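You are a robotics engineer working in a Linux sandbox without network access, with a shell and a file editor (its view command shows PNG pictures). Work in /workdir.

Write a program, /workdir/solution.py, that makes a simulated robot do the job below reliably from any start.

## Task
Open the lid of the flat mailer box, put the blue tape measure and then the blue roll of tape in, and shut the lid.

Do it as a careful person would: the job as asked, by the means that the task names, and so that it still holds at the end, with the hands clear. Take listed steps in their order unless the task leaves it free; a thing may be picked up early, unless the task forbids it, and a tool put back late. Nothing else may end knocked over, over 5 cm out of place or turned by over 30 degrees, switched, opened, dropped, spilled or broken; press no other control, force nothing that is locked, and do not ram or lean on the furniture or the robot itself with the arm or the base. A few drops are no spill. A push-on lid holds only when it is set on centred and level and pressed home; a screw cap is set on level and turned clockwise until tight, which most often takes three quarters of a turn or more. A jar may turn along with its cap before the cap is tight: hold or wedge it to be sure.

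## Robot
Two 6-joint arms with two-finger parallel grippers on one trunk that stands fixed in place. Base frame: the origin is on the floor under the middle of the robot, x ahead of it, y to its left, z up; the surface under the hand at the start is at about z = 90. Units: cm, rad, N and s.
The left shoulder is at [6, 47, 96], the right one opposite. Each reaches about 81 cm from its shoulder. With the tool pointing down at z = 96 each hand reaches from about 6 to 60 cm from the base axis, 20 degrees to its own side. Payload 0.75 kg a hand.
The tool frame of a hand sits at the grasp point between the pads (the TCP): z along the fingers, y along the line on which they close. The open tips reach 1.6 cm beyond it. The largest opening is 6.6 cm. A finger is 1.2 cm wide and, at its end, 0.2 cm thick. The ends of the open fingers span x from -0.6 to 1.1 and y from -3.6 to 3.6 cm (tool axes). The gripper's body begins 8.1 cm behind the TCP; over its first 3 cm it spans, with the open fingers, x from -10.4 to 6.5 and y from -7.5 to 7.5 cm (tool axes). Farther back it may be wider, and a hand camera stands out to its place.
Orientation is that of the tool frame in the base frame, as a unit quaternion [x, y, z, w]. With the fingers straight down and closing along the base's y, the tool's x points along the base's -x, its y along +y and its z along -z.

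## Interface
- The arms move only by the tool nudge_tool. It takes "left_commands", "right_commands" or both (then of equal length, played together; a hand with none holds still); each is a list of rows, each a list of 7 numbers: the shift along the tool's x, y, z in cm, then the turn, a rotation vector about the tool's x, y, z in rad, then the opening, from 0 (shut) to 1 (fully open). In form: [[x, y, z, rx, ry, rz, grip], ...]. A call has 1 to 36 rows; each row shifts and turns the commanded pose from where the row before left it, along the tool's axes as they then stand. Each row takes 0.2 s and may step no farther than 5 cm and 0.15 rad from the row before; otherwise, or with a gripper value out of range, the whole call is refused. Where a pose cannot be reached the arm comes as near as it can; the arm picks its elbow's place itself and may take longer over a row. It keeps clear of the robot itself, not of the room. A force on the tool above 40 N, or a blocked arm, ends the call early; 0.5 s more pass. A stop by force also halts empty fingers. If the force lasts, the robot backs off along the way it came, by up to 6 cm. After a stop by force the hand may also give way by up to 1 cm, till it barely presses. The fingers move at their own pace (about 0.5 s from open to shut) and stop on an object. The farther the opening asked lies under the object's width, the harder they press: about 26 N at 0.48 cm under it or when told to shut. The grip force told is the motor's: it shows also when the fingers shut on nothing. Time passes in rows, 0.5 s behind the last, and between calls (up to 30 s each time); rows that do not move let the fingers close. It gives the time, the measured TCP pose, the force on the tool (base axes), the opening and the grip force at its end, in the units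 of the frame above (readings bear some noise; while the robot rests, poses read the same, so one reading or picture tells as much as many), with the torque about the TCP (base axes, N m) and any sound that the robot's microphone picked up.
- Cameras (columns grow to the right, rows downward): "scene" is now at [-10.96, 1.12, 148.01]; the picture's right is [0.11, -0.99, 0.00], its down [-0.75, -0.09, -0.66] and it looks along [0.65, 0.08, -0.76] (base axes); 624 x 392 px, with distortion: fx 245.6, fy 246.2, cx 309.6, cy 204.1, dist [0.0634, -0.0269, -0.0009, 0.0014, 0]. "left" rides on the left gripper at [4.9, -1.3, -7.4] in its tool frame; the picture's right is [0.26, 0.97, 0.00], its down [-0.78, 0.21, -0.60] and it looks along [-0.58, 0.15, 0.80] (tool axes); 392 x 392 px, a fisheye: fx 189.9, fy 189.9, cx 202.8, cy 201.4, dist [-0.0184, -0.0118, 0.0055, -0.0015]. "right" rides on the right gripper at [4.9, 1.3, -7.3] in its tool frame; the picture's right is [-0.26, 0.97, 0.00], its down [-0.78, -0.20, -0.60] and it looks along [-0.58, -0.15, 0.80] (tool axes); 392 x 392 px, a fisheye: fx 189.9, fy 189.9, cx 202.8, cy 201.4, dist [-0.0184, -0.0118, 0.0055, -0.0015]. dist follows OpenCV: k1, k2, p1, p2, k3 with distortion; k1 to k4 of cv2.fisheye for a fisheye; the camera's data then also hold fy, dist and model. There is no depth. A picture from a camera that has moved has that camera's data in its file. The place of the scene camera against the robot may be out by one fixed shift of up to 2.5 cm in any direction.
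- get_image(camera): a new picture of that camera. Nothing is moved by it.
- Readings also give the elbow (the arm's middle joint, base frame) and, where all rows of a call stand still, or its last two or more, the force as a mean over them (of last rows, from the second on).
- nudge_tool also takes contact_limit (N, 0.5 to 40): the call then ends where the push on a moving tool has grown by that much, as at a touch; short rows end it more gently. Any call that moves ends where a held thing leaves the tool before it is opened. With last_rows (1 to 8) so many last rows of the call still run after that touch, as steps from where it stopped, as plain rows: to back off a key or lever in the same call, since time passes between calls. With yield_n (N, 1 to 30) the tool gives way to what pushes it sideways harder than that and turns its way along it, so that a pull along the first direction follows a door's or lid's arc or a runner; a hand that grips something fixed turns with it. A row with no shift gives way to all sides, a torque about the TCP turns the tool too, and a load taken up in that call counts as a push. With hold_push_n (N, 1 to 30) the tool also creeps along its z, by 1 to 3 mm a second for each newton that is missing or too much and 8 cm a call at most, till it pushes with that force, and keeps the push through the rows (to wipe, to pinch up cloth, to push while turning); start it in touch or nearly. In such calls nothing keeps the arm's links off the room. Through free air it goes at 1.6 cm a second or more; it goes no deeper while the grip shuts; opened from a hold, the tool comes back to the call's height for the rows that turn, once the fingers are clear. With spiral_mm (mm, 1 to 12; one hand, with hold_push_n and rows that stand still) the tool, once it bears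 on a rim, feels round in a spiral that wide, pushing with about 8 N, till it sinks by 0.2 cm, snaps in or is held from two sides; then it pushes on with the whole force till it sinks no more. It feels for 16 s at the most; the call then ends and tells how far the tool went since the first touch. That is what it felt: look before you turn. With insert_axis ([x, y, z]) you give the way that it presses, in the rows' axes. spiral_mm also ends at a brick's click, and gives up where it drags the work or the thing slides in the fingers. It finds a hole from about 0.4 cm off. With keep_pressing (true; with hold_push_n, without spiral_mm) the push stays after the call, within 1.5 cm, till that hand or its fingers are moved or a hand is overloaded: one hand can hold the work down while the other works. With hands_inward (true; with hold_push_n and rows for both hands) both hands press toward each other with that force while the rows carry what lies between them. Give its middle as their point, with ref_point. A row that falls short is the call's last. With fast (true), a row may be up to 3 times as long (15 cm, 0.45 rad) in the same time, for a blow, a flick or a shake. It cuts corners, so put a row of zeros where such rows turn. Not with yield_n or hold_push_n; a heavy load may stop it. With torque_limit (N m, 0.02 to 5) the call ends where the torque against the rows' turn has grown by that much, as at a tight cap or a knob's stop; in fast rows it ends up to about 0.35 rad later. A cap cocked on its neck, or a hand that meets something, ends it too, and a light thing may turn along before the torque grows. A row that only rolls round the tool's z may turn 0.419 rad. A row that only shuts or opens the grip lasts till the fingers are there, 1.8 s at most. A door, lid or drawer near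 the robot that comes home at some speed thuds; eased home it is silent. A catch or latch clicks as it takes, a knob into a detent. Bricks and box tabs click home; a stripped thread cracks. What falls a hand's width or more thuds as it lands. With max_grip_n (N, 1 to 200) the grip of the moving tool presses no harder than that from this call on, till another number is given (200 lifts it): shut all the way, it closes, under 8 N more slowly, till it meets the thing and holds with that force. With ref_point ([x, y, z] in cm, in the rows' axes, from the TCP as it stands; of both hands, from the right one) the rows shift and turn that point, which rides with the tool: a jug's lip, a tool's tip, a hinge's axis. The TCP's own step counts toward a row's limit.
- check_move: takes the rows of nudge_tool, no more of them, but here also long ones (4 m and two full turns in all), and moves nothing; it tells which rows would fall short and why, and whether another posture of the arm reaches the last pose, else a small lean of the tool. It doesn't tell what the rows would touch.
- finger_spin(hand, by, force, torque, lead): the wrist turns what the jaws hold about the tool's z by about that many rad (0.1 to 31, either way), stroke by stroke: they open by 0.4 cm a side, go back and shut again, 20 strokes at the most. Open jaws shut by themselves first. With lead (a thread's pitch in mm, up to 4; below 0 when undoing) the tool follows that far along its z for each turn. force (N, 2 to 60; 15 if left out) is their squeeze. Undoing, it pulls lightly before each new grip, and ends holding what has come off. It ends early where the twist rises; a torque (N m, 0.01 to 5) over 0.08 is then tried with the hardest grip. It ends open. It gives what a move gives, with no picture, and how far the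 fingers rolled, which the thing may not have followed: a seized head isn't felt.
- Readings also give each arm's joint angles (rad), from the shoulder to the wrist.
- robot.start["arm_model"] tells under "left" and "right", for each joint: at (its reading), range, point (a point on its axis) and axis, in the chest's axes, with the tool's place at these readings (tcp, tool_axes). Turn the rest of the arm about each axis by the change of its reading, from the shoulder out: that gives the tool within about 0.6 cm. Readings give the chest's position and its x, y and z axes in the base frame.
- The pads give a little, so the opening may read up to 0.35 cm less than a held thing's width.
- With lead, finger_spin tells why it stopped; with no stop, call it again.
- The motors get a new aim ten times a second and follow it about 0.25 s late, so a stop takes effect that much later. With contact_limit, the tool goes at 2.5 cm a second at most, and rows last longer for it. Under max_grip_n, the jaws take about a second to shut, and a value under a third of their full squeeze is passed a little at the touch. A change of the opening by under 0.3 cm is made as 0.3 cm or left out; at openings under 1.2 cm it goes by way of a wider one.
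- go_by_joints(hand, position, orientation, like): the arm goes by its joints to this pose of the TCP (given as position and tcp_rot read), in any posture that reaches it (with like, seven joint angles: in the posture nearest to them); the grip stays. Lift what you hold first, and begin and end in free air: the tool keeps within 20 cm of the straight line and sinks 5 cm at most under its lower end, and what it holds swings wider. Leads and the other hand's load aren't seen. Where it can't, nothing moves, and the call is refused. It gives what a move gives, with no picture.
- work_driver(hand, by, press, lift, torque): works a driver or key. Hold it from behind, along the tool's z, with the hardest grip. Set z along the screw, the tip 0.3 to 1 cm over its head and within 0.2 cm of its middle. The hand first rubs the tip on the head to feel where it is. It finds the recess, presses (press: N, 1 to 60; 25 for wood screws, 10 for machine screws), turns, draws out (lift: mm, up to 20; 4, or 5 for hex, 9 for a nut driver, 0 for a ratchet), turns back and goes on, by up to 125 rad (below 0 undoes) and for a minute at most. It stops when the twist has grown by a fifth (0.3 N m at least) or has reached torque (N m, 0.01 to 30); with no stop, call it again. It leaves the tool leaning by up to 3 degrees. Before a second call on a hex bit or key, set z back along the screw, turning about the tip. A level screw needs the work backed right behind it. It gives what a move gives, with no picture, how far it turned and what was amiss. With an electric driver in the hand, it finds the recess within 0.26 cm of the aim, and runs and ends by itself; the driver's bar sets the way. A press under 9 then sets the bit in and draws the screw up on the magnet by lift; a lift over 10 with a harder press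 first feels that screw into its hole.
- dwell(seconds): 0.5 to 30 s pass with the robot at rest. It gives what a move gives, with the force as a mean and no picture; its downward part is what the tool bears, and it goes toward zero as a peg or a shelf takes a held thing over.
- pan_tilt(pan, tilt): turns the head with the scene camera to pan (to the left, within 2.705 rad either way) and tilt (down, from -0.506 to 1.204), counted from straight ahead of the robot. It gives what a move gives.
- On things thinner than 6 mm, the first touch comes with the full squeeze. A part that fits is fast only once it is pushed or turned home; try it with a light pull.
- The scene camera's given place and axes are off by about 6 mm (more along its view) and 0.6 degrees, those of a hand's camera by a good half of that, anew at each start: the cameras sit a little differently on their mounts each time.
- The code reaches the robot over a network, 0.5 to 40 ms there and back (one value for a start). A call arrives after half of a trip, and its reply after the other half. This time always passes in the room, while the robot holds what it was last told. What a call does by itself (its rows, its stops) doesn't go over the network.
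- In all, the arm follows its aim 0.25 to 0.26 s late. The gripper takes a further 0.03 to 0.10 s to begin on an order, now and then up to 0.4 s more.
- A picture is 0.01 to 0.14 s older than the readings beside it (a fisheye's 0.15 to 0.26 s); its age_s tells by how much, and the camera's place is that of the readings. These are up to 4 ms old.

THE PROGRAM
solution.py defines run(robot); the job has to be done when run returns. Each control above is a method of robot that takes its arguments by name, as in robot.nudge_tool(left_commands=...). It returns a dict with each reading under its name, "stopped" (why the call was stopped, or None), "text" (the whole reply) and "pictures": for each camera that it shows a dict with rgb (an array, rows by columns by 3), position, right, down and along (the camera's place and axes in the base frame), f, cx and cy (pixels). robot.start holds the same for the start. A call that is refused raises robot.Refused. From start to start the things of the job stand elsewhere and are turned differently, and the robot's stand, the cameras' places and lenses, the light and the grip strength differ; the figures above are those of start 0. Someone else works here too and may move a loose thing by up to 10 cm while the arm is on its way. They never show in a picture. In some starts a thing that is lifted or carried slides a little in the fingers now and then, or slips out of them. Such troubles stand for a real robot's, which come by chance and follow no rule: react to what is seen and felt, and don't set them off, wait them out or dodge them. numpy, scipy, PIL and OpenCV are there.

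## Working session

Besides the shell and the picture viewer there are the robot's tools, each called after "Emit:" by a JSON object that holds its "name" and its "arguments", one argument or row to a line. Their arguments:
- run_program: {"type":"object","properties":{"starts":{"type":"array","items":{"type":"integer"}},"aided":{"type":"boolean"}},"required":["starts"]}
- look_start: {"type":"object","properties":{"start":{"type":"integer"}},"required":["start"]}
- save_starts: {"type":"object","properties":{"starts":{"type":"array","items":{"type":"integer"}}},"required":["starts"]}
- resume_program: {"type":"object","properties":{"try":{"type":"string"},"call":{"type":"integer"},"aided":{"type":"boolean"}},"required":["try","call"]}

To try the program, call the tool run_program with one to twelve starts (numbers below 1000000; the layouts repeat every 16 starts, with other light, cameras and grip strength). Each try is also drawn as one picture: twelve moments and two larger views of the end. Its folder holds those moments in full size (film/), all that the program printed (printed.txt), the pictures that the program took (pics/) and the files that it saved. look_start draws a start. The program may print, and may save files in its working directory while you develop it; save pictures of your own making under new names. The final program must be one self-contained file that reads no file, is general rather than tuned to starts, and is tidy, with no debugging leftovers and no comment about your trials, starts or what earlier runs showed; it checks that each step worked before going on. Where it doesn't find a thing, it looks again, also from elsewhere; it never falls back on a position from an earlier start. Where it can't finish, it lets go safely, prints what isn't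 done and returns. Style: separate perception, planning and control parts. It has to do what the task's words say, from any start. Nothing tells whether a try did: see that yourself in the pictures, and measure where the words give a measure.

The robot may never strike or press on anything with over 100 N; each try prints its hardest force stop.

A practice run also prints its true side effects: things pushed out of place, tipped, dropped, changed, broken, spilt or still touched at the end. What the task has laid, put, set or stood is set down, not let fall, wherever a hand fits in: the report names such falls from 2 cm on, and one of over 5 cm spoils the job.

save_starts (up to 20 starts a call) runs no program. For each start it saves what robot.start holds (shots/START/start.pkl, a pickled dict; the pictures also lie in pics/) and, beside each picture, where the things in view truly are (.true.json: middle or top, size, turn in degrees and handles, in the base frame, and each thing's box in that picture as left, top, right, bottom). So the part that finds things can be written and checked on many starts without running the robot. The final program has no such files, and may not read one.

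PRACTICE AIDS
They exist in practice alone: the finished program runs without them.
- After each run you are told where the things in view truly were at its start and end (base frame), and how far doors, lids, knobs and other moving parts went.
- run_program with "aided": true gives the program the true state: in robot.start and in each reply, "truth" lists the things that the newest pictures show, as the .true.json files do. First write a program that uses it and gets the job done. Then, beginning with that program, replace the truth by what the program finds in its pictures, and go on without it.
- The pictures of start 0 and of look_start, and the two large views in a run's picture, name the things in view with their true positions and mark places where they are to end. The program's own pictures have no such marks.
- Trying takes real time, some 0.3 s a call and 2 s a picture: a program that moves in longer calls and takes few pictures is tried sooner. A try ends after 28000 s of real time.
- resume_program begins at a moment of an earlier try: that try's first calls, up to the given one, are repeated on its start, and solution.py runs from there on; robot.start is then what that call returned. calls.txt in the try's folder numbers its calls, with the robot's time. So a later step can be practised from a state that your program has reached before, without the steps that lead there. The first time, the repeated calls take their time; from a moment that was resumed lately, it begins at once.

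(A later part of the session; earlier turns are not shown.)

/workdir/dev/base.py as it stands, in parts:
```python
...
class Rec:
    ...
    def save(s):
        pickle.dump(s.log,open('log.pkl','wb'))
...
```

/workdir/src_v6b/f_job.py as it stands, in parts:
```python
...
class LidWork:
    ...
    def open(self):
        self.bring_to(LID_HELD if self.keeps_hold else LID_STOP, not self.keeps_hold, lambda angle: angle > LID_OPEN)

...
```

Emit:
{"name": "run_program", "arguments": {
  "starts": [336,337,338,339,340,341,342,343]
}}

```text
start 336: the program ran to its end; ended at 212 s after 99 calls; force stops 0; side effects: none; picture: runs/058_start336/film.png
truly, at the start (base frame, cm): white-lined mailer box lid middle [40.6, -5.4, 99.0], turned to -0.0 degrees (shut 0.0, open 150.0); tape measure middle [39.1, 37.8, 93.3], turned -23.0 degrees; white-lined mailer box middle [40.6, -5.4, 94.4], turned -92.0 degrees; insulating tape roll middle [34.7, 22.1, 90.9], turned -128.0 degrees; staple gun lever middle [59.8, 35.6, 103.2], turned to -0.0 degrees (shut 0.0, open 22.0); white-lined mailer box end flap middle [51.5, -29.0, 94.6], turned to 43.0 degrees (shut 0.0, open 120.0); tape gun middle [47.6, -69.9, 93.3], turned -86.0 degrees; cable reel fourth socket flap middle [61.8, 64.4, 106.4], turned to 0.0 degrees (shut 0.0, open 95.0); tape gun tape roll middle [54.8, -63.8, 92.8], turned to 0.1 degrees (shut 0.0, open 360.0); staple gun middle [59.5, 33.6, 96.1], turned -99.0 degrees; cable reel first socket flap middle [65.4, 60.3, 109.6], turned to 0.0 degrees (shut 0.0, open 95.0); cable reel third socket flap middle [63.8, 62.0, 100.9], turned to -0.0 degrees (shut 0.0, open 95.0); cable reel second socket flap middle [67.5, 58.0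, 104.1], turned to -0.0 degrees (shut 0.0, open 95.0); staple gun magazine slider middle [57.9, 23.4, 91.6], slid to 0.0 (shut 0.0, open 9.0); tape gun middle [68.8, -48.6, 93.3], turned -112.0 degrees
truly, at the end (base frame, cm): white-lined mailer box lid middle [40.3, -5.5, 99.0], turned to -0.0 degrees (shut 0.0, open 150.0); tape measure middle [46.9, 3.1, 93.7], turned -48.0 degrees; white-lined mailer box middle [40.3, -5.5, 94.4], turned -92.0 degrees; insulating tape roll middle [37.3, 5.9, 91.3], turned -105.0 degrees; staple gun lever middle [59.8, 35.6, 103.2], turned to -0.0 degrees (shut 0.0, open 22.0); white-lined mailer box end flap middle [50.9, -29.2, 94.6], turned to 43.0 degrees (shut 0.0, open 120.0); tape gun middle [47.6, -69.9, 93.3], turned -86.0 degrees; cable reel fourth socket flap middle [61.8, 64.4, 106.4], turned to 0.0 degrees (shut 0.0, open 95.0); staple gun middle [59.5, 33.6, 96.1], turned -99.0 degrees; tape gun tape roll middle [54.8, -63.8, 92.8], turned to 0.1 degrees (shut 0.0, open 360.0); cable reel first socket flap middle [65.4, 60.3, 109.6], turned to 0.0 degrees (shut 0.0, open 95.0); cable reel third socket flap middle [63.8, 62.0, 100.9], turned to -0.0 degrees (shut 0.0, open 95.0); cable reel second socket flap middle [67.5, 58.0, 104.1], turned to -0.0 degrees (shut 0.0, open 95.0); tape gun pressure roller middle [52.0, -75.3, 93.6], turned to -0.0 degrees (shut 0.0, open 360.0); staple gun magazine slider middle [57.9, 23.4, 91.6], slid to 0.0 (shut 0.0, open 9.0); tape gun middle [68.8, -48.6, 93.3], turned -112.0 degrees
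truly, parts that move: white-lined mailer box lid turns from 0 (shut) to 150 (open) degrees: -0 at the start, -0 to 101.9 on the way, -0 at the end; staple gun lever turns from 0 (shut) to 22 (open) degrees: -0 at the start, -0 to -0 on the way, -0 at the end; white-lined mailer box end flap turns from 0 (shut) to 120 (open) degrees: 43 at the start, 43 to 43 on the way, 43 at the end; cable reel fourth socket flap turns from 0 (shut) to 95 (open) degrees: 0 at the start, 0 to 0 on the way, 0 at the end; tape gun tape roll turns from 0 (shut) to 360 (open) degrees: 0.1 at the start, 0.1 to 0.1 on the way, 0.1 at the end; cable reel first socket flap turns from 0 (shut) to 95 (open) degrees: 0 at the start, 0 to 0 on the way, 0 at the end; cable reel third socket flap turns from 0 (shut) to 95 (open) degrees: -0 at the start, -0 to -0 on the way, -0 at the end; cable reel second socket flap turns from 0 (shut) to 95 (open) degrees: -0 at the start, -0 to -0 on the way, -0 at the end
Done: both things are in the box, and its lid is shut.

start 337: the program ran to its end; ended at 268 s after 112 calls; force stops 0; side effects: none; picture: runs/058_start337/film.png
truly, at the start (base frame, cm): white-lined mailer box lid middle [42.8, -4.5, 99.0], turned to -0.0 degrees (shut 0.0, open 150.0); tape measure middle [33.9, 31.7, 93.3], turned 115.0 degrees; white-lined mailer box middle [42.8, -4.5, 94.4], turned 87.0 degrees; insulating tape roll middle [43.9, 31.7, 90.9], turned -40.0 degrees; staple gun lever middle [54.8, 35.6, 103.2], turned to -0.0 degrees (shut 0.0, open 22.0); cable reel fourth socket flap middle [56.8, 64.4, 106.4], turned to 0.0 degrees (shut 0.0, open 95.0); cable reel first socket flap middle [60.4, 60.3, 109.6], turned to 0.0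 degrees (shut 0.0, open 95.0); tape gun middle [42.6, -69.9, 93.3], turned -86.0 degrees; staple gun middle [54.5, 33.6, 96.1], turned -99.0 degrees; tape gun tape roll middle [49.8, -63.8, 92.8], turned to 0.1 degrees (shut 0.0, open 360.0); white-lined mailer box end flap middle [32.4, 19.4, 94.6], turned to 43.0 degrees (shut 0.0, open 120.0); cable reel third socket flap middle [58.8, 62.0, 100.9], turned to -0.0 degrees (shut 0.0, open 95.0); cable reel second socket flap middle [62.5, 58.0, 104.1], turned to -0.0 degrees (shut 0.0, open 95.0); tape gun pressure roller middle [47.0, -75.3, 93.6], turned to -0.0 degrees (shut 0.0, open 360.0); tape gun middle [63.8, -48.6, 93.3], turned -112.0 degrees; staple gun magazine slider middle [52.9, 23.4, 91.6], slid to 0.0 (shut 0.0, open 9.0)
truly, at the end (base frame, cm): white-lined mailer box lid middle [43.6, -4.7, 99.0], turned to -0.0 degrees (shut 0.0, open 150.0); tape measure middle [39.2, 0.7, 93.7], turned 121.0 degrees; white-lined mailer box middle [43.6, -4.7, 94.4], turned 85.0 degrees; insulating tape roll middle [49.7, 5.1, 91.3], turned -61.0 degrees; staple gun lever middle [54.8, 35.6, 103.2], turned to -0.0 degrees (shut 0.0, open 22.0); marker cap middle [42.8, -86.0, 91.0], turned -84.0 degrees; sachet middle [42.8, -94.5, 90.8]; cable reel fourth socket flap middle [56.8, 64.4, 106.4], turned to 0.0 degrees (shut 0.0, open 95.0); cable reel first socket flap middle [60.4, 60.3, 109.6], turned to 0.0 degrees (shut 0.0, open 95.0); staple gun middle [54.5, 33.6, 96.1], turned -99.0 degrees; tape gun middle [42.6, -69.9, 93.3], turned -86.0 degrees; white-lined mailer box end flap middle [34.1, 19.5, 94.6], turned to 43.0 degrees (shut 0.0, open 120.0); cable reel third socket flap middle [58.8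, 62.0, 100.9], turned to -0.0 degrees (shut 0.0, open 95.0); tape gun pressure roller middle [47.0, -75.3, 93.6], turned to -0.0 degrees (shut 0.0, open 360.0); sachet middle [36.4, -111.4, 90.8]; cable reel second socket flap middle [62.5, 58.0, 104.1], turned to -0.0 degrees (shut 0.0, open 95.0)
truly, parts that move: white-lined mailer box lid turns from 0 (shut) to 150 (open) degrees: -0 at the start, -0 to 150 on the way, -0 at the end; staple gun lever turns from 0 (shut) to 22 (open) degrees: -0 at the start, -0 to -0 on the way, -0 at the end; cable reel fourth socket flap turns from 0 (shut) to 95 (open) degrees: 0 at the start, 0 to 0 on the way, 0 at the end; cable reel first socket flap turns from 0 (shut) to 95 (open) degrees: 0 at the start, 0 to 0 on the way, 0 at the end; tape gun tape roll turns from 0 (shut) to 360 (open) degrees: 0.1 at the start, 0.1 to 0.1 on the way, 0.1 at the end; white-lined mailer box end flap turns from 0 (shut) to 120 (open) degrees: 43 at the start, 43 to 43 on the way, 43 at the end; cable reel third socket flap turns from 0 (shut) to 95 (open) degrees: -0 at the start, -0 to -0 on the way, -0 at the end; cable reel second socket flap turns from 0 (shut) to 95 (open) degrees: -0 at the start, -0 to -0 on the way, -0 at the end
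Done: both things are in the box, and its lid is shut.

start 338: the program ran to its end; ended at 249 s after 111 calls; force stops 0; side effects: none; picture: runs/058_start338/film.png
truly, at the start (base frame, cm): white-lined mailer box lid middle [41.1, -12.3, 99.0], turned to -0.0 degrees (shut 0.0, open 150.0); tape measure middle [45.4, 20.0, 93.3], turned -146.0 degrees; white-lined mailer box middle [41.1, -12.3, 94.4], turned 85.0 degrees; insulating tape roll middle [32.8, 19.5, 90.9], turned -123.0 degrees; cable reel fourth socket flap middle [61.8, 59.4, 106.4], turned to 0.0 degrees (shut 0.0, open 95.0); staple gun lever middle [59.8, 30.6, 103.2], turned to -0.0 degrees (shut 0.0, open 22.0); cable reel first socket flap middle [65.4, 55.3, 109.6], turned to 0.0 degrees (shut 0.0, open 95.0); cable reel third socket flap middle [63.8, 57.0, 100.9], turned to -0.0 degrees (shut 0.0, open 95.0); tape gun middle [47.6, -74.9, 93.3], turned -86.0 degrees; cable reel second socket flap middle [67.5, 53.0, 104.1], turned to -0.0 degrees (shut 0.0, open 95.0); staple gun middle [59.5, 28.6, 96.1], turned -99.0 degrees; tape gun tape roll middle [54.8, -68.8, 92.8], turned to 0.1 degrees (shut 0.0, open 360.0); white-lined mailer box end flap middle [31.5, 11.9, 94.6], turned to 43.0 degrees (shut 0.0, open 120.0); order box long front flap middle [65.4, -25.0, 104.6], turned to 108.0 degrees (shut 0.0, open 190.0); cable reel drum middle [70.4, 61.3, 105.2], turned to 0.0 degrees (shut 0.0, open 360.0); tape gun middle [68.8, -53.6, 93.3], turned -112.0 degrees
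truly, at the end (base frame, cm): white-lined mailer box lid middle [42.3, -13.1, 99.0], turned to -0.0 degrees (shut 0.0, open 150.0); white-lined mailer box middle [42.3, -13.1, 94.4], turned 82.0 degrees; insulating tape roll middle [49.5, -2.5, 91.3], turned -117.0 degrees; cable reel fourth socket flap middle [61.8, 59.4, 106.4], turned to 0.0 degrees (shut 0.0, open 95.0); marker cap middle [47.8, -91.0, 91.0], turned -84.0 degrees; tape gun middle [47.6, -74.9, 93.3], turned -86.0 degrees; staple gun lever middle [59.8, 30.6, 103.2], turned to -0.0 degrees (shut 0.0, open 22.0); cable reel first socket flap middle [65.4, 55.3, 109.6], turned to 0.0 degrees (shut 0.0, open 95.0); cable reel third socket flap middle [63.8, 57.0, 100.9], turned to -0.0 degrees (shut 0.0, open 95.0); tape gun pressure roller middle [52.0, -80.3, 93.6], turned to -0.0 degrees (shut 0.0, open 360.0); cable reel second socket flap middle [67.5, 53.0, 104.1], turned to -0.0 degrees (shut 0.0, open 95.0); staple gun middle [59.5, 28.6, 96.1], turned -99.0 degrees; marker pen middle [53.2, -90.4, 90.8], turned -84.0 degrees; white-lined mailer box end flap middle [34.1, 11.6, 94.6], turned to 43.0 degrees (shut 0.0, open 120.0); sachet middle [41.4, -116.4, 90.8]; cable reel drum middle [70.4, 61.3, 105.2], turned to 0.0 degrees (shut 0.0, open 360.0)
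truly, parts that move: white-lined mailer box lid turns from 0 (shut) to 150 (open) degrees: -0 at the start, -0 to 150 on the way, -0 at the end; cable reel fourth socket flap turns from 0 (shut) to 95 (open) degrees: 0 at the start, 0 to 0 on the way, 0 at the end; staple gun lever turns from 0 (shut) to 22 (open) degrees: -0 at the start, -0 to -0 on the way, -0 at the end; cable reel first socket flap turns from 0 (shut) to 95 (open) degrees: 0 at the start, 0 to 0 on the way, 0 at the end; cable reel third socket flap turns from 0 (shut) to 95 (open) degrees: -0 at the start, -0 to -0 on the way, -0 at the end; cable reel second socket flap turns from 0 (shut) to 95 (open) degrees: -0 at the start, -0 to -0 on the way, -0 at the end; tape gun tape roll turns from 0 (shut) to 360 (open) degrees: 0.1 at the start, 0.1 to 0.1 on the way, 0.1 at the end; white-lined mailer box end flap turns from 0 (shut) to 120 (open) degrees: 43 at the start, 43 to 43 on the way, 43 at the end
Done: both things are in the box, and its lid is shut.

start 339: the program ran to its end; ended at 224 s after 107 calls; force stops 0; side effects: none; picture: runs/058_start339/film.png
truly, at the start (base frame, cm): white-lined mailer box lid middle [38.9, -14.7, 99.0], turned to -0.0 degrees (shut 0.0, open 150.0); tape measure middle [46.0, 38.2, 93.3], turned -10.0 degrees; white-lined mailer box middle [38.9, -14.7, 94.4], turned -93.0 degrees; insulating tape roll middle [32.0, 34.9, 90.9], turned 153.0 degrees; white-lined mailer box end flap middle [49.1, -38.6, 94.6], turned to 43.0 degrees (shut 0.0, open 120.0); staple gun lever middle [54.8, 35.6, 103.2], turned to -0.0 degrees (shut 0.0, open 22.0); cable reel fourth socket flap middle [56.8, 64.4, 106.4], turned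 to 0.0 degrees (shut 0.0, open 95.0); tape gun middle [42.6, -69.9, 93.3], turned -86.0 degrees; cable reel first socket flap middle [60.4, 60.3, 109.6], turned to 0.0 degrees (shut 0.0, open 95.0); staple gun middle [54.5, 33.6, 96.1], turned -99.0 degrees; tape gun tape roll middle [49.8, -63.8, 92.8], turned to 0.1 degrees (shut 0.0, open 360.0); cable reel third socket flap middle [58.8, 62.0, 100.9], turned to -0.0 degrees (shut 0.0, open 95.0); cable reel second socket flap middle [62.5, 58.0, 104.1], turned to -0.0 degrees (shut 0.0, open 95.0); tape gun pressure roller middle [47.0, -75.3, 93.6], turned to -0.0 degrees (shut 0.0, open 360.0); tape gun middle [63.8, -48.6, 93.3], turned -112.0 degrees; staple gun magazine slider middle [52.9, 23.4, 91.6], slid to 0.0 (shut 0.0, open 9.0)
truly, at the end (base frame, cm): white-lined mailer box lid middle [39.1, -14.5, 99.0], turned to -0.0 degrees (shut 0.0, open 150.0); tape measure middle [45.1, -3.8, 93.7], turned -43.0 degrees; white-lined mailer box middle [39.1, -14.5, 94.4], turned -94.0 degrees; insulating tape roll middle [36.0, -3.5, 91.3], turned 138.0 degrees; staple gun lever middle [54.8, 35.6, 103.2], turned to -0.0 degrees (shut 0.0, open 22.0); white-lined mailer box end flap middle [49.2, -38.4, 94.6], turned to 43.0 degrees (shut 0.0, open 120.0); cable reel fourth socket flap middle [56.8, 64.4, 106.4], turned to 0.0 degrees (shut 0.0, open 95.0); cable reel first socket flap middle [60.4, 60.3, 109.6], turned to 0.0 degrees (shut 0.0, open 95.0); staple gun middle [54.5, 33.6, 96.1], turned -99.0 degrees; tape gun middle [42.6, -69.9, 93.3], turned -86.0 degrees; tape gun tape roll middle [49.8, -63.8, 92.8], turned to 0.1 degrees (shut 0.0, open 360.0); cable reel third socket flap middle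 [58.8, 62.0, 100.9], turned to -0.0 degrees (shut 0.0, open 95.0); cable reel second socket flap middle [62.5, 58.0, 104.1], turned to -0.0 degrees (shut 0.0, open 95.0); tape gun pressure roller middle [47.0, -75.3, 93.6], turned to -0.0 degrees (shut 0.0, open 360.0); tape gun middle [63.8, -48.6, 93.3], turned -112.0 degrees; staple gun magazine slider middle [52.9, 23.4, 91.6], slid to 0.0 (shut 0.0, open 9.0)
truly, parts that move: white-lined mailer box lid turns from 0 (shut) to 150 (open) degrees: -0 at the start, -0 to 99.5 on the way, -0 at the end; white-lined mailer box end flap turns from 0 (shut) to 120 (open) degrees: 43 at the start, 43 to 43 on the way, 43 at the end; staple gun lever turns from 0 (shut) to 22 (open) degrees: -0 at the start, -0 to -0 on the way, -0 at the end; cable reel fourth socket flap turns from 0 (shut) to 95 (open) degrees: 0 at the start, 0 to 0 on the way, 0 at the end; cable reel first socket flap turns from 0 (shut) to 95 (open) degrees: 0 at the start, 0 to 0 on the way, 0 at the end; tape gun tape roll turns from 0 (shut) to 360 (open) degrees: 0.1 at the start, 0.1 to 0.1 on the way, 0.1 at the end; cable reel third socket flap turns from 0 (shut) to 95 (open) degrees: -0 at the start, -0 to -0 on the way, -0 at the end; cable reel second socket flap turns from 0 (shut) to 95 (open) degrees: -0 at the start, -0 to -0 on the way, -0 at the end
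Done: both things are in the box, and its lid is shut.

start 340: the program ran to its end; ended at 265 s after 118 calls; force stops 0; side effects: none; picture: runs/058_start340/film.png
truly, at the start (base frame, cm): white-lined mailer box lid middle [39.0, -13.3, 99.0], turned to -0.0 degrees (shut 0.0, open 150.0); tape measure middle [29.8, 31.4, 93.3], turned -51.0 degrees; white-lined mailer box middle [39.0, -13.3, 94.4], turned -90.0 degrees; insulating tape roll middle [37.4, 18.8, 90.9], turned 80.0 degrees; cable reel fourth socket flap middle [56.8, 59.4, 106.4], turned to 0.0 degrees (shut 0.0, open 95.0); white-lined mailer box end flap middle [50.6, -36.5, 94.6], turned to 43.0 degrees (shut 0.0, open 120.0); cable reel first socket flap middle [60.4, 55.3, 109.6], turned to 0.0 degrees (shut 0.0, open 95.0); staple gun lever middle [54.8, 30.6, 103.2], turned to -0.0 degrees (shut 0.0, open 22.0); cable reel third socket flap middle [58.8, 57.0, 100.9], turned to -0.0 degrees (shut 0.0, open 95.0); cable reel second socket flap middle [62.5, 53.0, 104.1], turned to -0.0 degrees (shut 0.0, open 95.0); staple gun middle [54.5, 28.6, 96.1], turned -99.0 degrees; tape gun middle [42.6, -74.9, 93.3], turned -86.0 degrees; tape gun tape roll middle [49.8, -68.8, 92.8], turned to 0.1 degrees (shut 0.0, open 360.0); order box long front flap middle [60.4, -25.0, 104.6], turned to 108.0 degrees (shut 0.0, open 190.0); cable reel drum middle [65.4, 61.3, 105.2], turned to 0.0 degrees (shut 0.0, open 360.0); tape gun middle [63.8, -53.6, 93.3], turned -112.0 degrees
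truly, at the end (base frame, cm): white-lined mailer box lid middle [39.2, -13.3, 99.0], turned to -0.0 degrees (shut 0.0, open 150.0); tape measure middle [32.0, 1.0, 93.7], turned -89.0 degrees; white-lined mailer box middle [39.2, -13.3, 94.4], turned -90.0 degrees; insulating tape roll middle [44.1, -4.7, 91.3], turned -63.0 degrees; cable reel fourth socket flap middle [56.8, 59.4, 106.4], turned to 0.0 degrees (shut 0.0, open 95.0); white-lined mailer box end flap middle [51.0, -36.5, 94.6], turned to 43.0 degrees (shut 0.0, open 120.0); cable reel first socket flap middle [60.4, 55.3, 109.6], turned to 0.0 degrees (shut 0.0, open 95.0); staple gun lever middle [54.8, 30.6, 103.2], turned to -0.0 degrees (shut 0.0, open 22.0); cable reel third socket flap middle [58.8, 57.0, 100.9], turned to -0.0 degrees (shut 0.0, open 95.0); cable reel second socket flap middle [62.5, 53.0, 104.1], turned to -0.0 degrees (shut 0.0, open 95.0); staple gun middle [54.5, 28.6, 96.1], turned -99.0 degrees; tape gun tape roll middle [49.8, -68.8, 92.8], turned to 0.1 degrees (shut 0.0, open 360.0); tape gun middle [42.6, -74.9, 93.3], turned -86.0 degrees; order box long front flap middle [60.4, -25.0, 104.6], turned to 108.0 degrees (shut 0.0, open 190.0); cable reel drum middle [65.4, 61.3, 105.2], turned to 0.0 degrees (shut 0.0, open 360.0); tape gun middle [63.8, -53.6, 93.3], turned -112.0 degrees
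truly, parts that move: white-lined mailer box lid turns from 0 (shut) to 150 (open) degrees: -0 at the start, -0 to 101.7 on the way, -0 at the end; cable reel fourth socket flap turns from 0 (shut) to 95 (open) degrees: 0 at the start, 0 to 0 on the way, 0 at the end; white-lined mailer box end flap turns from 0 (shut) to 120 (open) degrees: 43 at the start, 43 to 43 on the way, 43 at the end; cable reel first socket flap turns from 0 (shut) to 95 (open) degrees: 0 at the start, 0 to 0 on the way, 0 at the end; staple gun lever turns from 0 (shut) to 22 (open) degrees: -0 at the start, -0 to -0 on the way, -0 at the end; cable reel third socket flap turns from 0 (shut) to 95 (open) degrees: -0 at the start, -0 to -0 on the way, -0 at the end; cable reel second socket flap turns from 0 (shut) to 95 (open) degrees: -0 at the start, -0 to -0 on the way, -0 at the end; tape gun tape roll turns from 0 (shut) to 360 (open) degrees: 0.1 at the start, 0.1 to 0.1 on the way, 0.1 at the end
Trying the roll of tape again: the left hand was stopped: stopped in row 10 (left hand): the held thing left the tool; the commanded pose is now the measured one.
Done: both things are in the box, and its lid is shut.

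start 341: the program ran to its end; ended at 253 s after 117 calls; force stops 0; side effects: none; picture: runs/058_start341/film.png
truly, at the start (base frame, cm): white-lined mailer box lid middle [43.7, -9.6, 99.0], turned to -0.0 degrees (shut 0.0, open 150.0); tape measure middle [42.6, 19.8, 93.3], turned 93.0 degrees; white-lined mailer box middle [43.7, -9.6, 94.4], turned 97.0 degrees; insulating tape roll middle [50.4, 23.1, 90.9], turned -23.0 degrees; staple gun lever middle [59.8, 35.6, 103.2], turned to -0.0 degrees (shut 0.0, open 22.0); tape gun middle [47.6, -69.9, 93.3], turned -86.0 degrees; cable reel fourth socket flap middle [61.8, 64.4, 106.4], turned to 0.0 degrees (shut 0.0, open 95.0); tape gun tape roll middle [54.8, -63.8, 92.8], turned to 0.1 degrees (shut 0.0, open 360.0); staple gun middle [59.5, 33.6, 96.1], turned -99.0 degrees; cable reel first socket flap middle [65.4, 60.3, 109.6], turned to 0.0 degrees (shut 0.0, open 95.0); cable reel third socket flap middle [63.8, 62.0, 100.9], turned to -0.0 degrees (shut 0.0, open 95.0); cable reel second socket flap middle [67.5, 58.0, 104.1], turned to -0.0 degrees (shut 0.0, open 95.0); white-lined mailer box end flap middle [29.3, 12.1, 94.6], turned to 43.0 degrees (shut 0.0, open 120.0); tape gun pressure roller middle [52.0, -75.3, 93.6], turned to -0.0 degrees (shut 0.0, open 360.0); staple gun magazine slider middle [57.9, 23.4, 91.6], slid to 0.0 (shut 0.0, open 9.0); tape gun middle [68.8, -48.6, 93.3], turned -112.0 degrees
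truly, at the end (base frame, cm): white-lined mailer box lid middle [44.2, -10.0, 99.0], turned to -0.0 degrees (shut 0.0, open 150.0); tape measure middle [36.7, -0.4, 93.7], turned 94.0 degrees; white-lined mailer box middle [44.2, -10.0, 94.4], turned 97.0 degrees; insulating tape roll middle [48.7, 1.2, 91.3], turned -44.0 degrees; staple gun lever middle [59.8, 35.6, 103.2], turned to -0.0 degrees (shut 0.0, open 22.0); marker cap middle [47.8, -86.0, 91.0], turned -84.0 degrees; sachet middle [47.8, -94.5, 90.8]; cable reel fourth socket flap middle [61.8, 64.4, 106.4], turned to 0.0 degrees (shut 0.0, open 95.0); staple gun middle [59.5, 33.6, 96.1], turned -99.0 degrees; cable reel first socket flap middle [65.4, 60.3, 109.6], turned to 0.0 degrees (shut 0.0, open 95.0); tape gun middle [47.6, -69.9, 93.3], turned -86.0 degrees; sachet middle [41.4, -111.4, 90.8]; cable reel third socket flap middle [63.8, 62.0, 100.9], turned to -0.0 degrees (shut 0.0, open 95.0); tape gun pressure roller middle [52.0, -75.3, 93.6], turned to -0.0 degrees (shut 0.0, open 360.0); cable reel second socket flap middle [67.5, 58.0, 104.1], turned to -0.0 degrees (shut 0.0, open 95.0); white-lined mailer box end flap middle [30.0, 11.8, 94.6], turned to 43.0 degrees (shut 0.0, open 120.0)
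truly, parts that move: white-lined mailer box lid turns from 0 (shut) to 150 (open) degrees: -0 at the start, -0 to 150 on the way, -0 at the end; staple gun lever turns from 0 (shut) to 22 (open) degrees: -0 at the start, -0 to -0 on the way, -0 at the end; cable reel fourth socket flap turns from 0 (shut) to 95 (open) degrees: 0 at the start, 0 to 0 on the way, 0 at the end; tape gun tape roll turns from 0 (shut) to 360 (open) degrees: 0.1 at the start, 0.1 to 0.1 on the way, 0.1 at the end; cable reel first socket flap turns from 0 (shut) to 95 (open) degrees: 0 at the start, 0 to 0 on the way, 0 at the end; cable reel third socket flap turns from 0 (shut) to 95 (open) degrees: -0 at the start, -0 to -0 on the way, -0 at the end; cable reel second socket flap turns from 0 (shut) to 95 (open) degrees: -0 at the start, -0 to -0 on the way, -0 at the end; white-lined mailer box end flap turns from 0 (shut) to 120 (open) degrees: 43 at the start, 43 to 43 on the way, 43 at the end
Done: both things are in the box, and its lid is shut.

start 342: the program ran to its end; ended at 255 s after 121 calls; force stops 0; side effects: none; picture: runs/058_start342/film.png
truly, at the start (base frame, cm): white-lined mailer box lid middle [38.0, -4.7, 99.0], turned to -0.0 degrees (shut 0.0, open 150.0); tape measure middle [46.1, 37.3, 93.3], turned 30.0 degrees; white-lined mailer box middle [38.0, -4.7, 94.4], turned -97.0 degrees; insulating tape roll middle [42.2, 23.4, 90.9], turned 95.0 degrees; staple gun lever middle [54.8, 40.6, 103.2], turned to -0.0 degrees (shut 0.0, open 22.0); tape gun middle [42.6, -64.9, 93.3], turned -86.0 degrees; white-lined mailer box end flap middle [46.5, -29.3, 94.6], turned to 43.0 degrees (shut 0.0, open 120.0); tape gun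 tape roll middle [49.8, -58.8, 92.8], turned to 0.1 degrees (shut 0.0, open 360.0); staple gun middle [54.5, 38.6, 96.1], turned -99.0 degrees; cable reel first socket flap middle [60.4, 65.3, 109.6], turned to 0.0 degrees (shut 0.0, open 95.0); cable reel fourth socket flap middle [56.8, 69.4, 106.4], turned to 0.0 degrees (shut 0.0, open 95.0); tape gun pressure roller middle [47.0, -70.3, 93.6], turned to -0.0 degrees (shut 0.0, open 360.0); cable reel second socket flap middle [62.5, 63.0, 104.1], turned to -0.0 degrees (shut 0.0, open 95.0); staple gun magazine slider middle [52.9, 28.4, 91.6], slid to 0.0 (shut 0.0, open 9.0); cable reel third socket flap middle [58.8, 67.0, 100.9], turned to -0.0 degrees (shut 0.0, open 95.0); tape gun middle [63.8, -43.6, 93.3], turned -112.0 degrees
truly, at the end (base frame, cm): white-lined mailer box lid middle [37.9, -4.7, 99.0], turned to -0.0 degrees (shut 0.0, open 150.0); tape measure middle [45.8, 0.9, 93.7], turned -51.0 degrees; white-lined mailer box middle [37.9, -4.7, 94.4], turned -98.0 degrees; insulating tape roll middle [36.5, 4.5, 91.3], turned 159.0 degrees; staple gun lever middle [54.8, 40.6, 103.2], turned to -0.0 degrees (shut 0.0, open 22.0); tape gun middle [42.6, -64.9, 93.3], turned -86.0 degrees; white-lined mailer box end flap middle [46.3, -29.3, 94.6], turned to 43.0 degrees (shut 0.0, open 120.0); staple gun middle [54.5, 38.6, 96.1], turned -99.0 degrees; tape gun tape roll middle [49.8, -58.8, 92.8], turned to 0.1 degrees (shut 0.0, open 360.0); cable reel first socket flap middle [60.4, 65.3, 109.6], turned to 0.0 degrees (shut 0.0, open 95.0); cable reel fourth socket flap middle [56.8, 69.4, 106.4], turned to 0.0 degrees (shut 0.0, open 95.0); tape gun pressure roller middle [47.0, -70.3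, 93.6], turned to -0.0 degrees (shut 0.0, open 360.0); cable reel second socket flap middle [62.5, 63.0, 104.1], turned to -0.0 degrees (shut 0.0, open 95.0); cable reel third socket flap middle [58.8, 67.0, 100.9], turned to -0.0 degrees (shut 0.0, open 95.0); staple gun magazine slider middle [52.9, 28.4, 91.6], slid to 0.0 (shut 0.0, open 9.0); tape gun middle [63.8, -43.6, 93.3], turned -112.0 degrees
truly, parts that move: white-lined mailer box lid turns from 0 (shut) to 150 (open) degrees: -0 at the start, -0 to 100.4 on the way, -0 at the end; staple gun lever turns from 0 (shut) to 22 (open) degrees: -0 at the start, -0 to -0 on the way, -0 at the end; white-lined mailer box end flap turns from 0 (shut) to 120 (open) degrees: 43 at the start, 43 to 43 on the way, 43 at the end; tape gun tape roll turns from 0 (shut) to 360 (open) degrees: 0.1 at the start, 0.1 to 0.1 on the way, 0.1 at the end; cable reel first socket flap turns from 0 (shut) to 95 (open) degrees: 0 at the start, 0 to 0 on the way, 0 at the end; cable reel fourth socket flap turns from 0 (shut) to 95 (open) degrees: 0 at the start, 0 to 0 on the way, 0 at the end; tape gun pressure roller turns from 0 (shut) to 360 (open) degrees: -0 at the start, -0 to -0 on the way, -0 at the end; cable reel second socket flap turns from 0 (shut) to 95 (open) degrees: -0 at the start, -0 to -0 on the way, -0 at the end
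Trying the roll of tape again: the left hand was stopped: stopped in row 8 (left hand): the held thing left the tool; the commanded pose is now the measured one.
Done: both things are in the box, and its lid is shut.

start 343: the program ran to its end; ended at 229 s after 102 calls; force stops 0; side effects: none; picture: runs/058_start343/film.png
truly, at the start (base frame, cm): white-lined mailer box lid middle [39.8, -11.1, 99.0], turned to -0.0 degrees (shut 0.0, open 150.0); tape measure middle [38.6, 37.4, 93.3], turned 111.0 degrees; white-lined mailer box middle [39.8, -11.1, 94.4], turned -90.0 degrees; insulating tape roll middle [46.0, 19.0, 90.9], turned -172.0 degrees; cable reel fourth socket flap middle [56.8, 59.4, 106.4], turned to 0.0 degrees (shut 0.0, open 95.0); cable reel first socket flap middle [60.4, 55.3, 109.6], turned to 0.0 degrees (shut 0.0, open 95.0); staple gun lever middle [54.8, 30.6, 103.2], turned to -0.0 degrees (shut 0.0, open 22.0); white-lined mailer box end flap middle [51.6, -34.3, 94.6], turned to 43.0 degrees (shut 0.0, open 120.0); cable reel third socket flap middle [58.8, 57.0, 100.9], turned to -0.0 degrees (shut 0.0, open 95.0); cable reel second socket flap middle [62.5, 53.0, 104.1], turned to -0.0 degrees (shut 0.0, open 95.0); staple gun middle [54.5, 28.6, 96.1], turned -99.0 degrees; tape gun middle [42.6, -74.9, 93.3], turned -86.0 degrees; tape gun tape roll middle [49.8, -68.8, 92.8], turned to 0.1 degrees (shut 0.0, open 360.0); order box long front flap middle [60.4, -25.0, 104.6], turned to 108.0 degrees (shut 0.0, open 190.0); cable reel drum middle [65.4, 61.3, 105.2], turned to 0.0 degrees (shut 0.0, open 360.0); tape gun middle [63.8, -53.6, 93.3], turned -112.0 degrees
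truly, at the end (base frame, cm): white-lined mailer box lid middle [39.7, -11.1, 99.0], turned to -0.0 degrees (shut 0.0, open 150.0); tape measure middle [45.6, -1.6, 93.7], turned 133.0 degrees; white-lined mailer box middle [39.7, -11.1, 94.4], turned -90.0 degrees; insulating tape roll middle [36.3, 0.4, 91.3], turned 168.0 degrees; cable reel fourth socket flap middle [56.8, 59.4, 106.4], turned to 0.0 degrees (shut 0.0, open 95.0); cable reel first socket flap middle [60.4, 55.3, 109.6], turned to 0.0 degrees (shut 0.0, open 95.0); staple gun lever middle [54.8, 30.6, 103.2], turned to -0.0 degrees (shut 0.0, open 22.0); white-lined mailer box end flap middle [51.5, -34.3, 94.6], turned to 43.0 degrees (shut 0.0, open 120.0); cable reel third socket flap middle [58.8, 57.0, 100.9], turned to -0.0 degrees (shut 0.0, open 95.0); cable reel second socket flap middle [62.5, 53.0, 104.1], turned to -0.0 degrees (shut 0.0, open 95.0); staple gun middle [54.5, 28.6, 96.1], turned -99.0 degrees; tape gun tape roll middle [49.8, -68.8, 92.8], turned to 0.1 degrees (shut 0.0, open 360.0); tape gun middle [42.6, -74.9, 93.3], turned -86.0 degrees; order box long front flap middle [60.4, -25.0, 104.6], turned to 108.0 degrees (shut 0.0, open 190.0); cable reel drum middle [65.4, 61.3, 105.2], turned to 0.0 degrees (shut 0.0, open 360.0); tape gun middle [63.8, -53.6, 93.3], turned -112.0 degrees
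truly, parts that move: white-lined mailer box lid turns from 0 (shut) to 150 (open) degrees: -0 at the start, -0 to 104.1 on the way, -0 at the end; cable reel fourth socket flap turns from 0 (shut) to 95 (open) degrees: 0 at the start, 0 to 0 on the way, 0 at the end; cable reel first socket flap turns from 0 (shut) to 95 (open) degrees: 0 at the start, 0 to 0 on the way, 0 at the end; staple gun lever turns from 0 (shut) to 22 (open) degrees: -0 at the start, -0 to -0 on the way, -0 at the end; white-lined mailer box end flap turns from 0 (shut) to 120 (open) degrees: 43 at the start, 43 to 43 on the way, 43 at the end; cable reel third socket flap turns from 0 (shut) to 95 (open) degrees: -0 at the start, -0 to -0 on the way, -0 at the end; cable reel second socket flap turns from 0 (shut) to 95 (open) degrees: -0 at the start, -0 to -0 on the way, -0 at the end; tape gun tape roll turns from 0 (shut) to 360 (open) degrees: 0.1 at the start, 0.1 to 0.1 on the way, 0.1 at the end
Done: both things are in the box, and its lid is shut.
```

```bash
cd /workdir; python - <<'E'
from PIL import Image, ImageDraw
import glob,os
rows=[]
for run in ('058_start338','058_start340','058_start342','053_start332'):
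    fs=sorted(glob.glob(f'runs/{run}/pics/*_scene.png'))
    calls=open(f'runs/{run}/calls.txt').read().split('\n')
    print(run,[os.path.basename(f)[:3] for f in fs])
    rows.append((run,fs))
W=Image.new('RGB',(6*270,4*230))
for r,(run,fs) in enumerate(rows):
    n={'058_start338':-12,'058_start340':-12,'058_start342':-12,'053_start332':-15}[run]
    for c,f in enumerate(fs[n:n+6]):
        im=Image.open(f).crop((170,80,440,310)); ImageDraw.Draw(im).text((2,2),run[-3:]+' '+os.path.basename(f)[:3],fill='red'); W.paste(im,(270*c,230*r))
W.save('dev/m0.png')
E
```

```text
058_start338 ['000', '002', '003', '007', '011', '012', '015', '019', '025', '027', '029', '031', '033', '035', '039', '040', '057', '064', '072', '073', '089', '098', '107', '111', '116', '118', '120', '122', '124', '126']
058_start340 ['000', '002', '003', '007', '011', '012', '013', '016', '021', '023', '025', '027', '028', '029', '030', '050', '057', '065', '066', '083', '090', '091', '107', '116', '126', '128', '130', '132', '134']
058_start342 ['000', '002', '003', '006', '009', '010', '011', '014', '019', '021', '023', '025', '026', '027', '028', '049', '057', '065', '066', '082', '089', '090', '109', '120', '130', '132', '134', '136', '138']
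053_start332 ['000', '002', '003', '007', '011', '012', '015', '019', '024', '026', '028', '030', '032', '034', '038', '039', '056', '066', '074', '075', '095', '103', '104', '119', '129', '138', '141', '146', '148', '150', '152', '154', '156']
```

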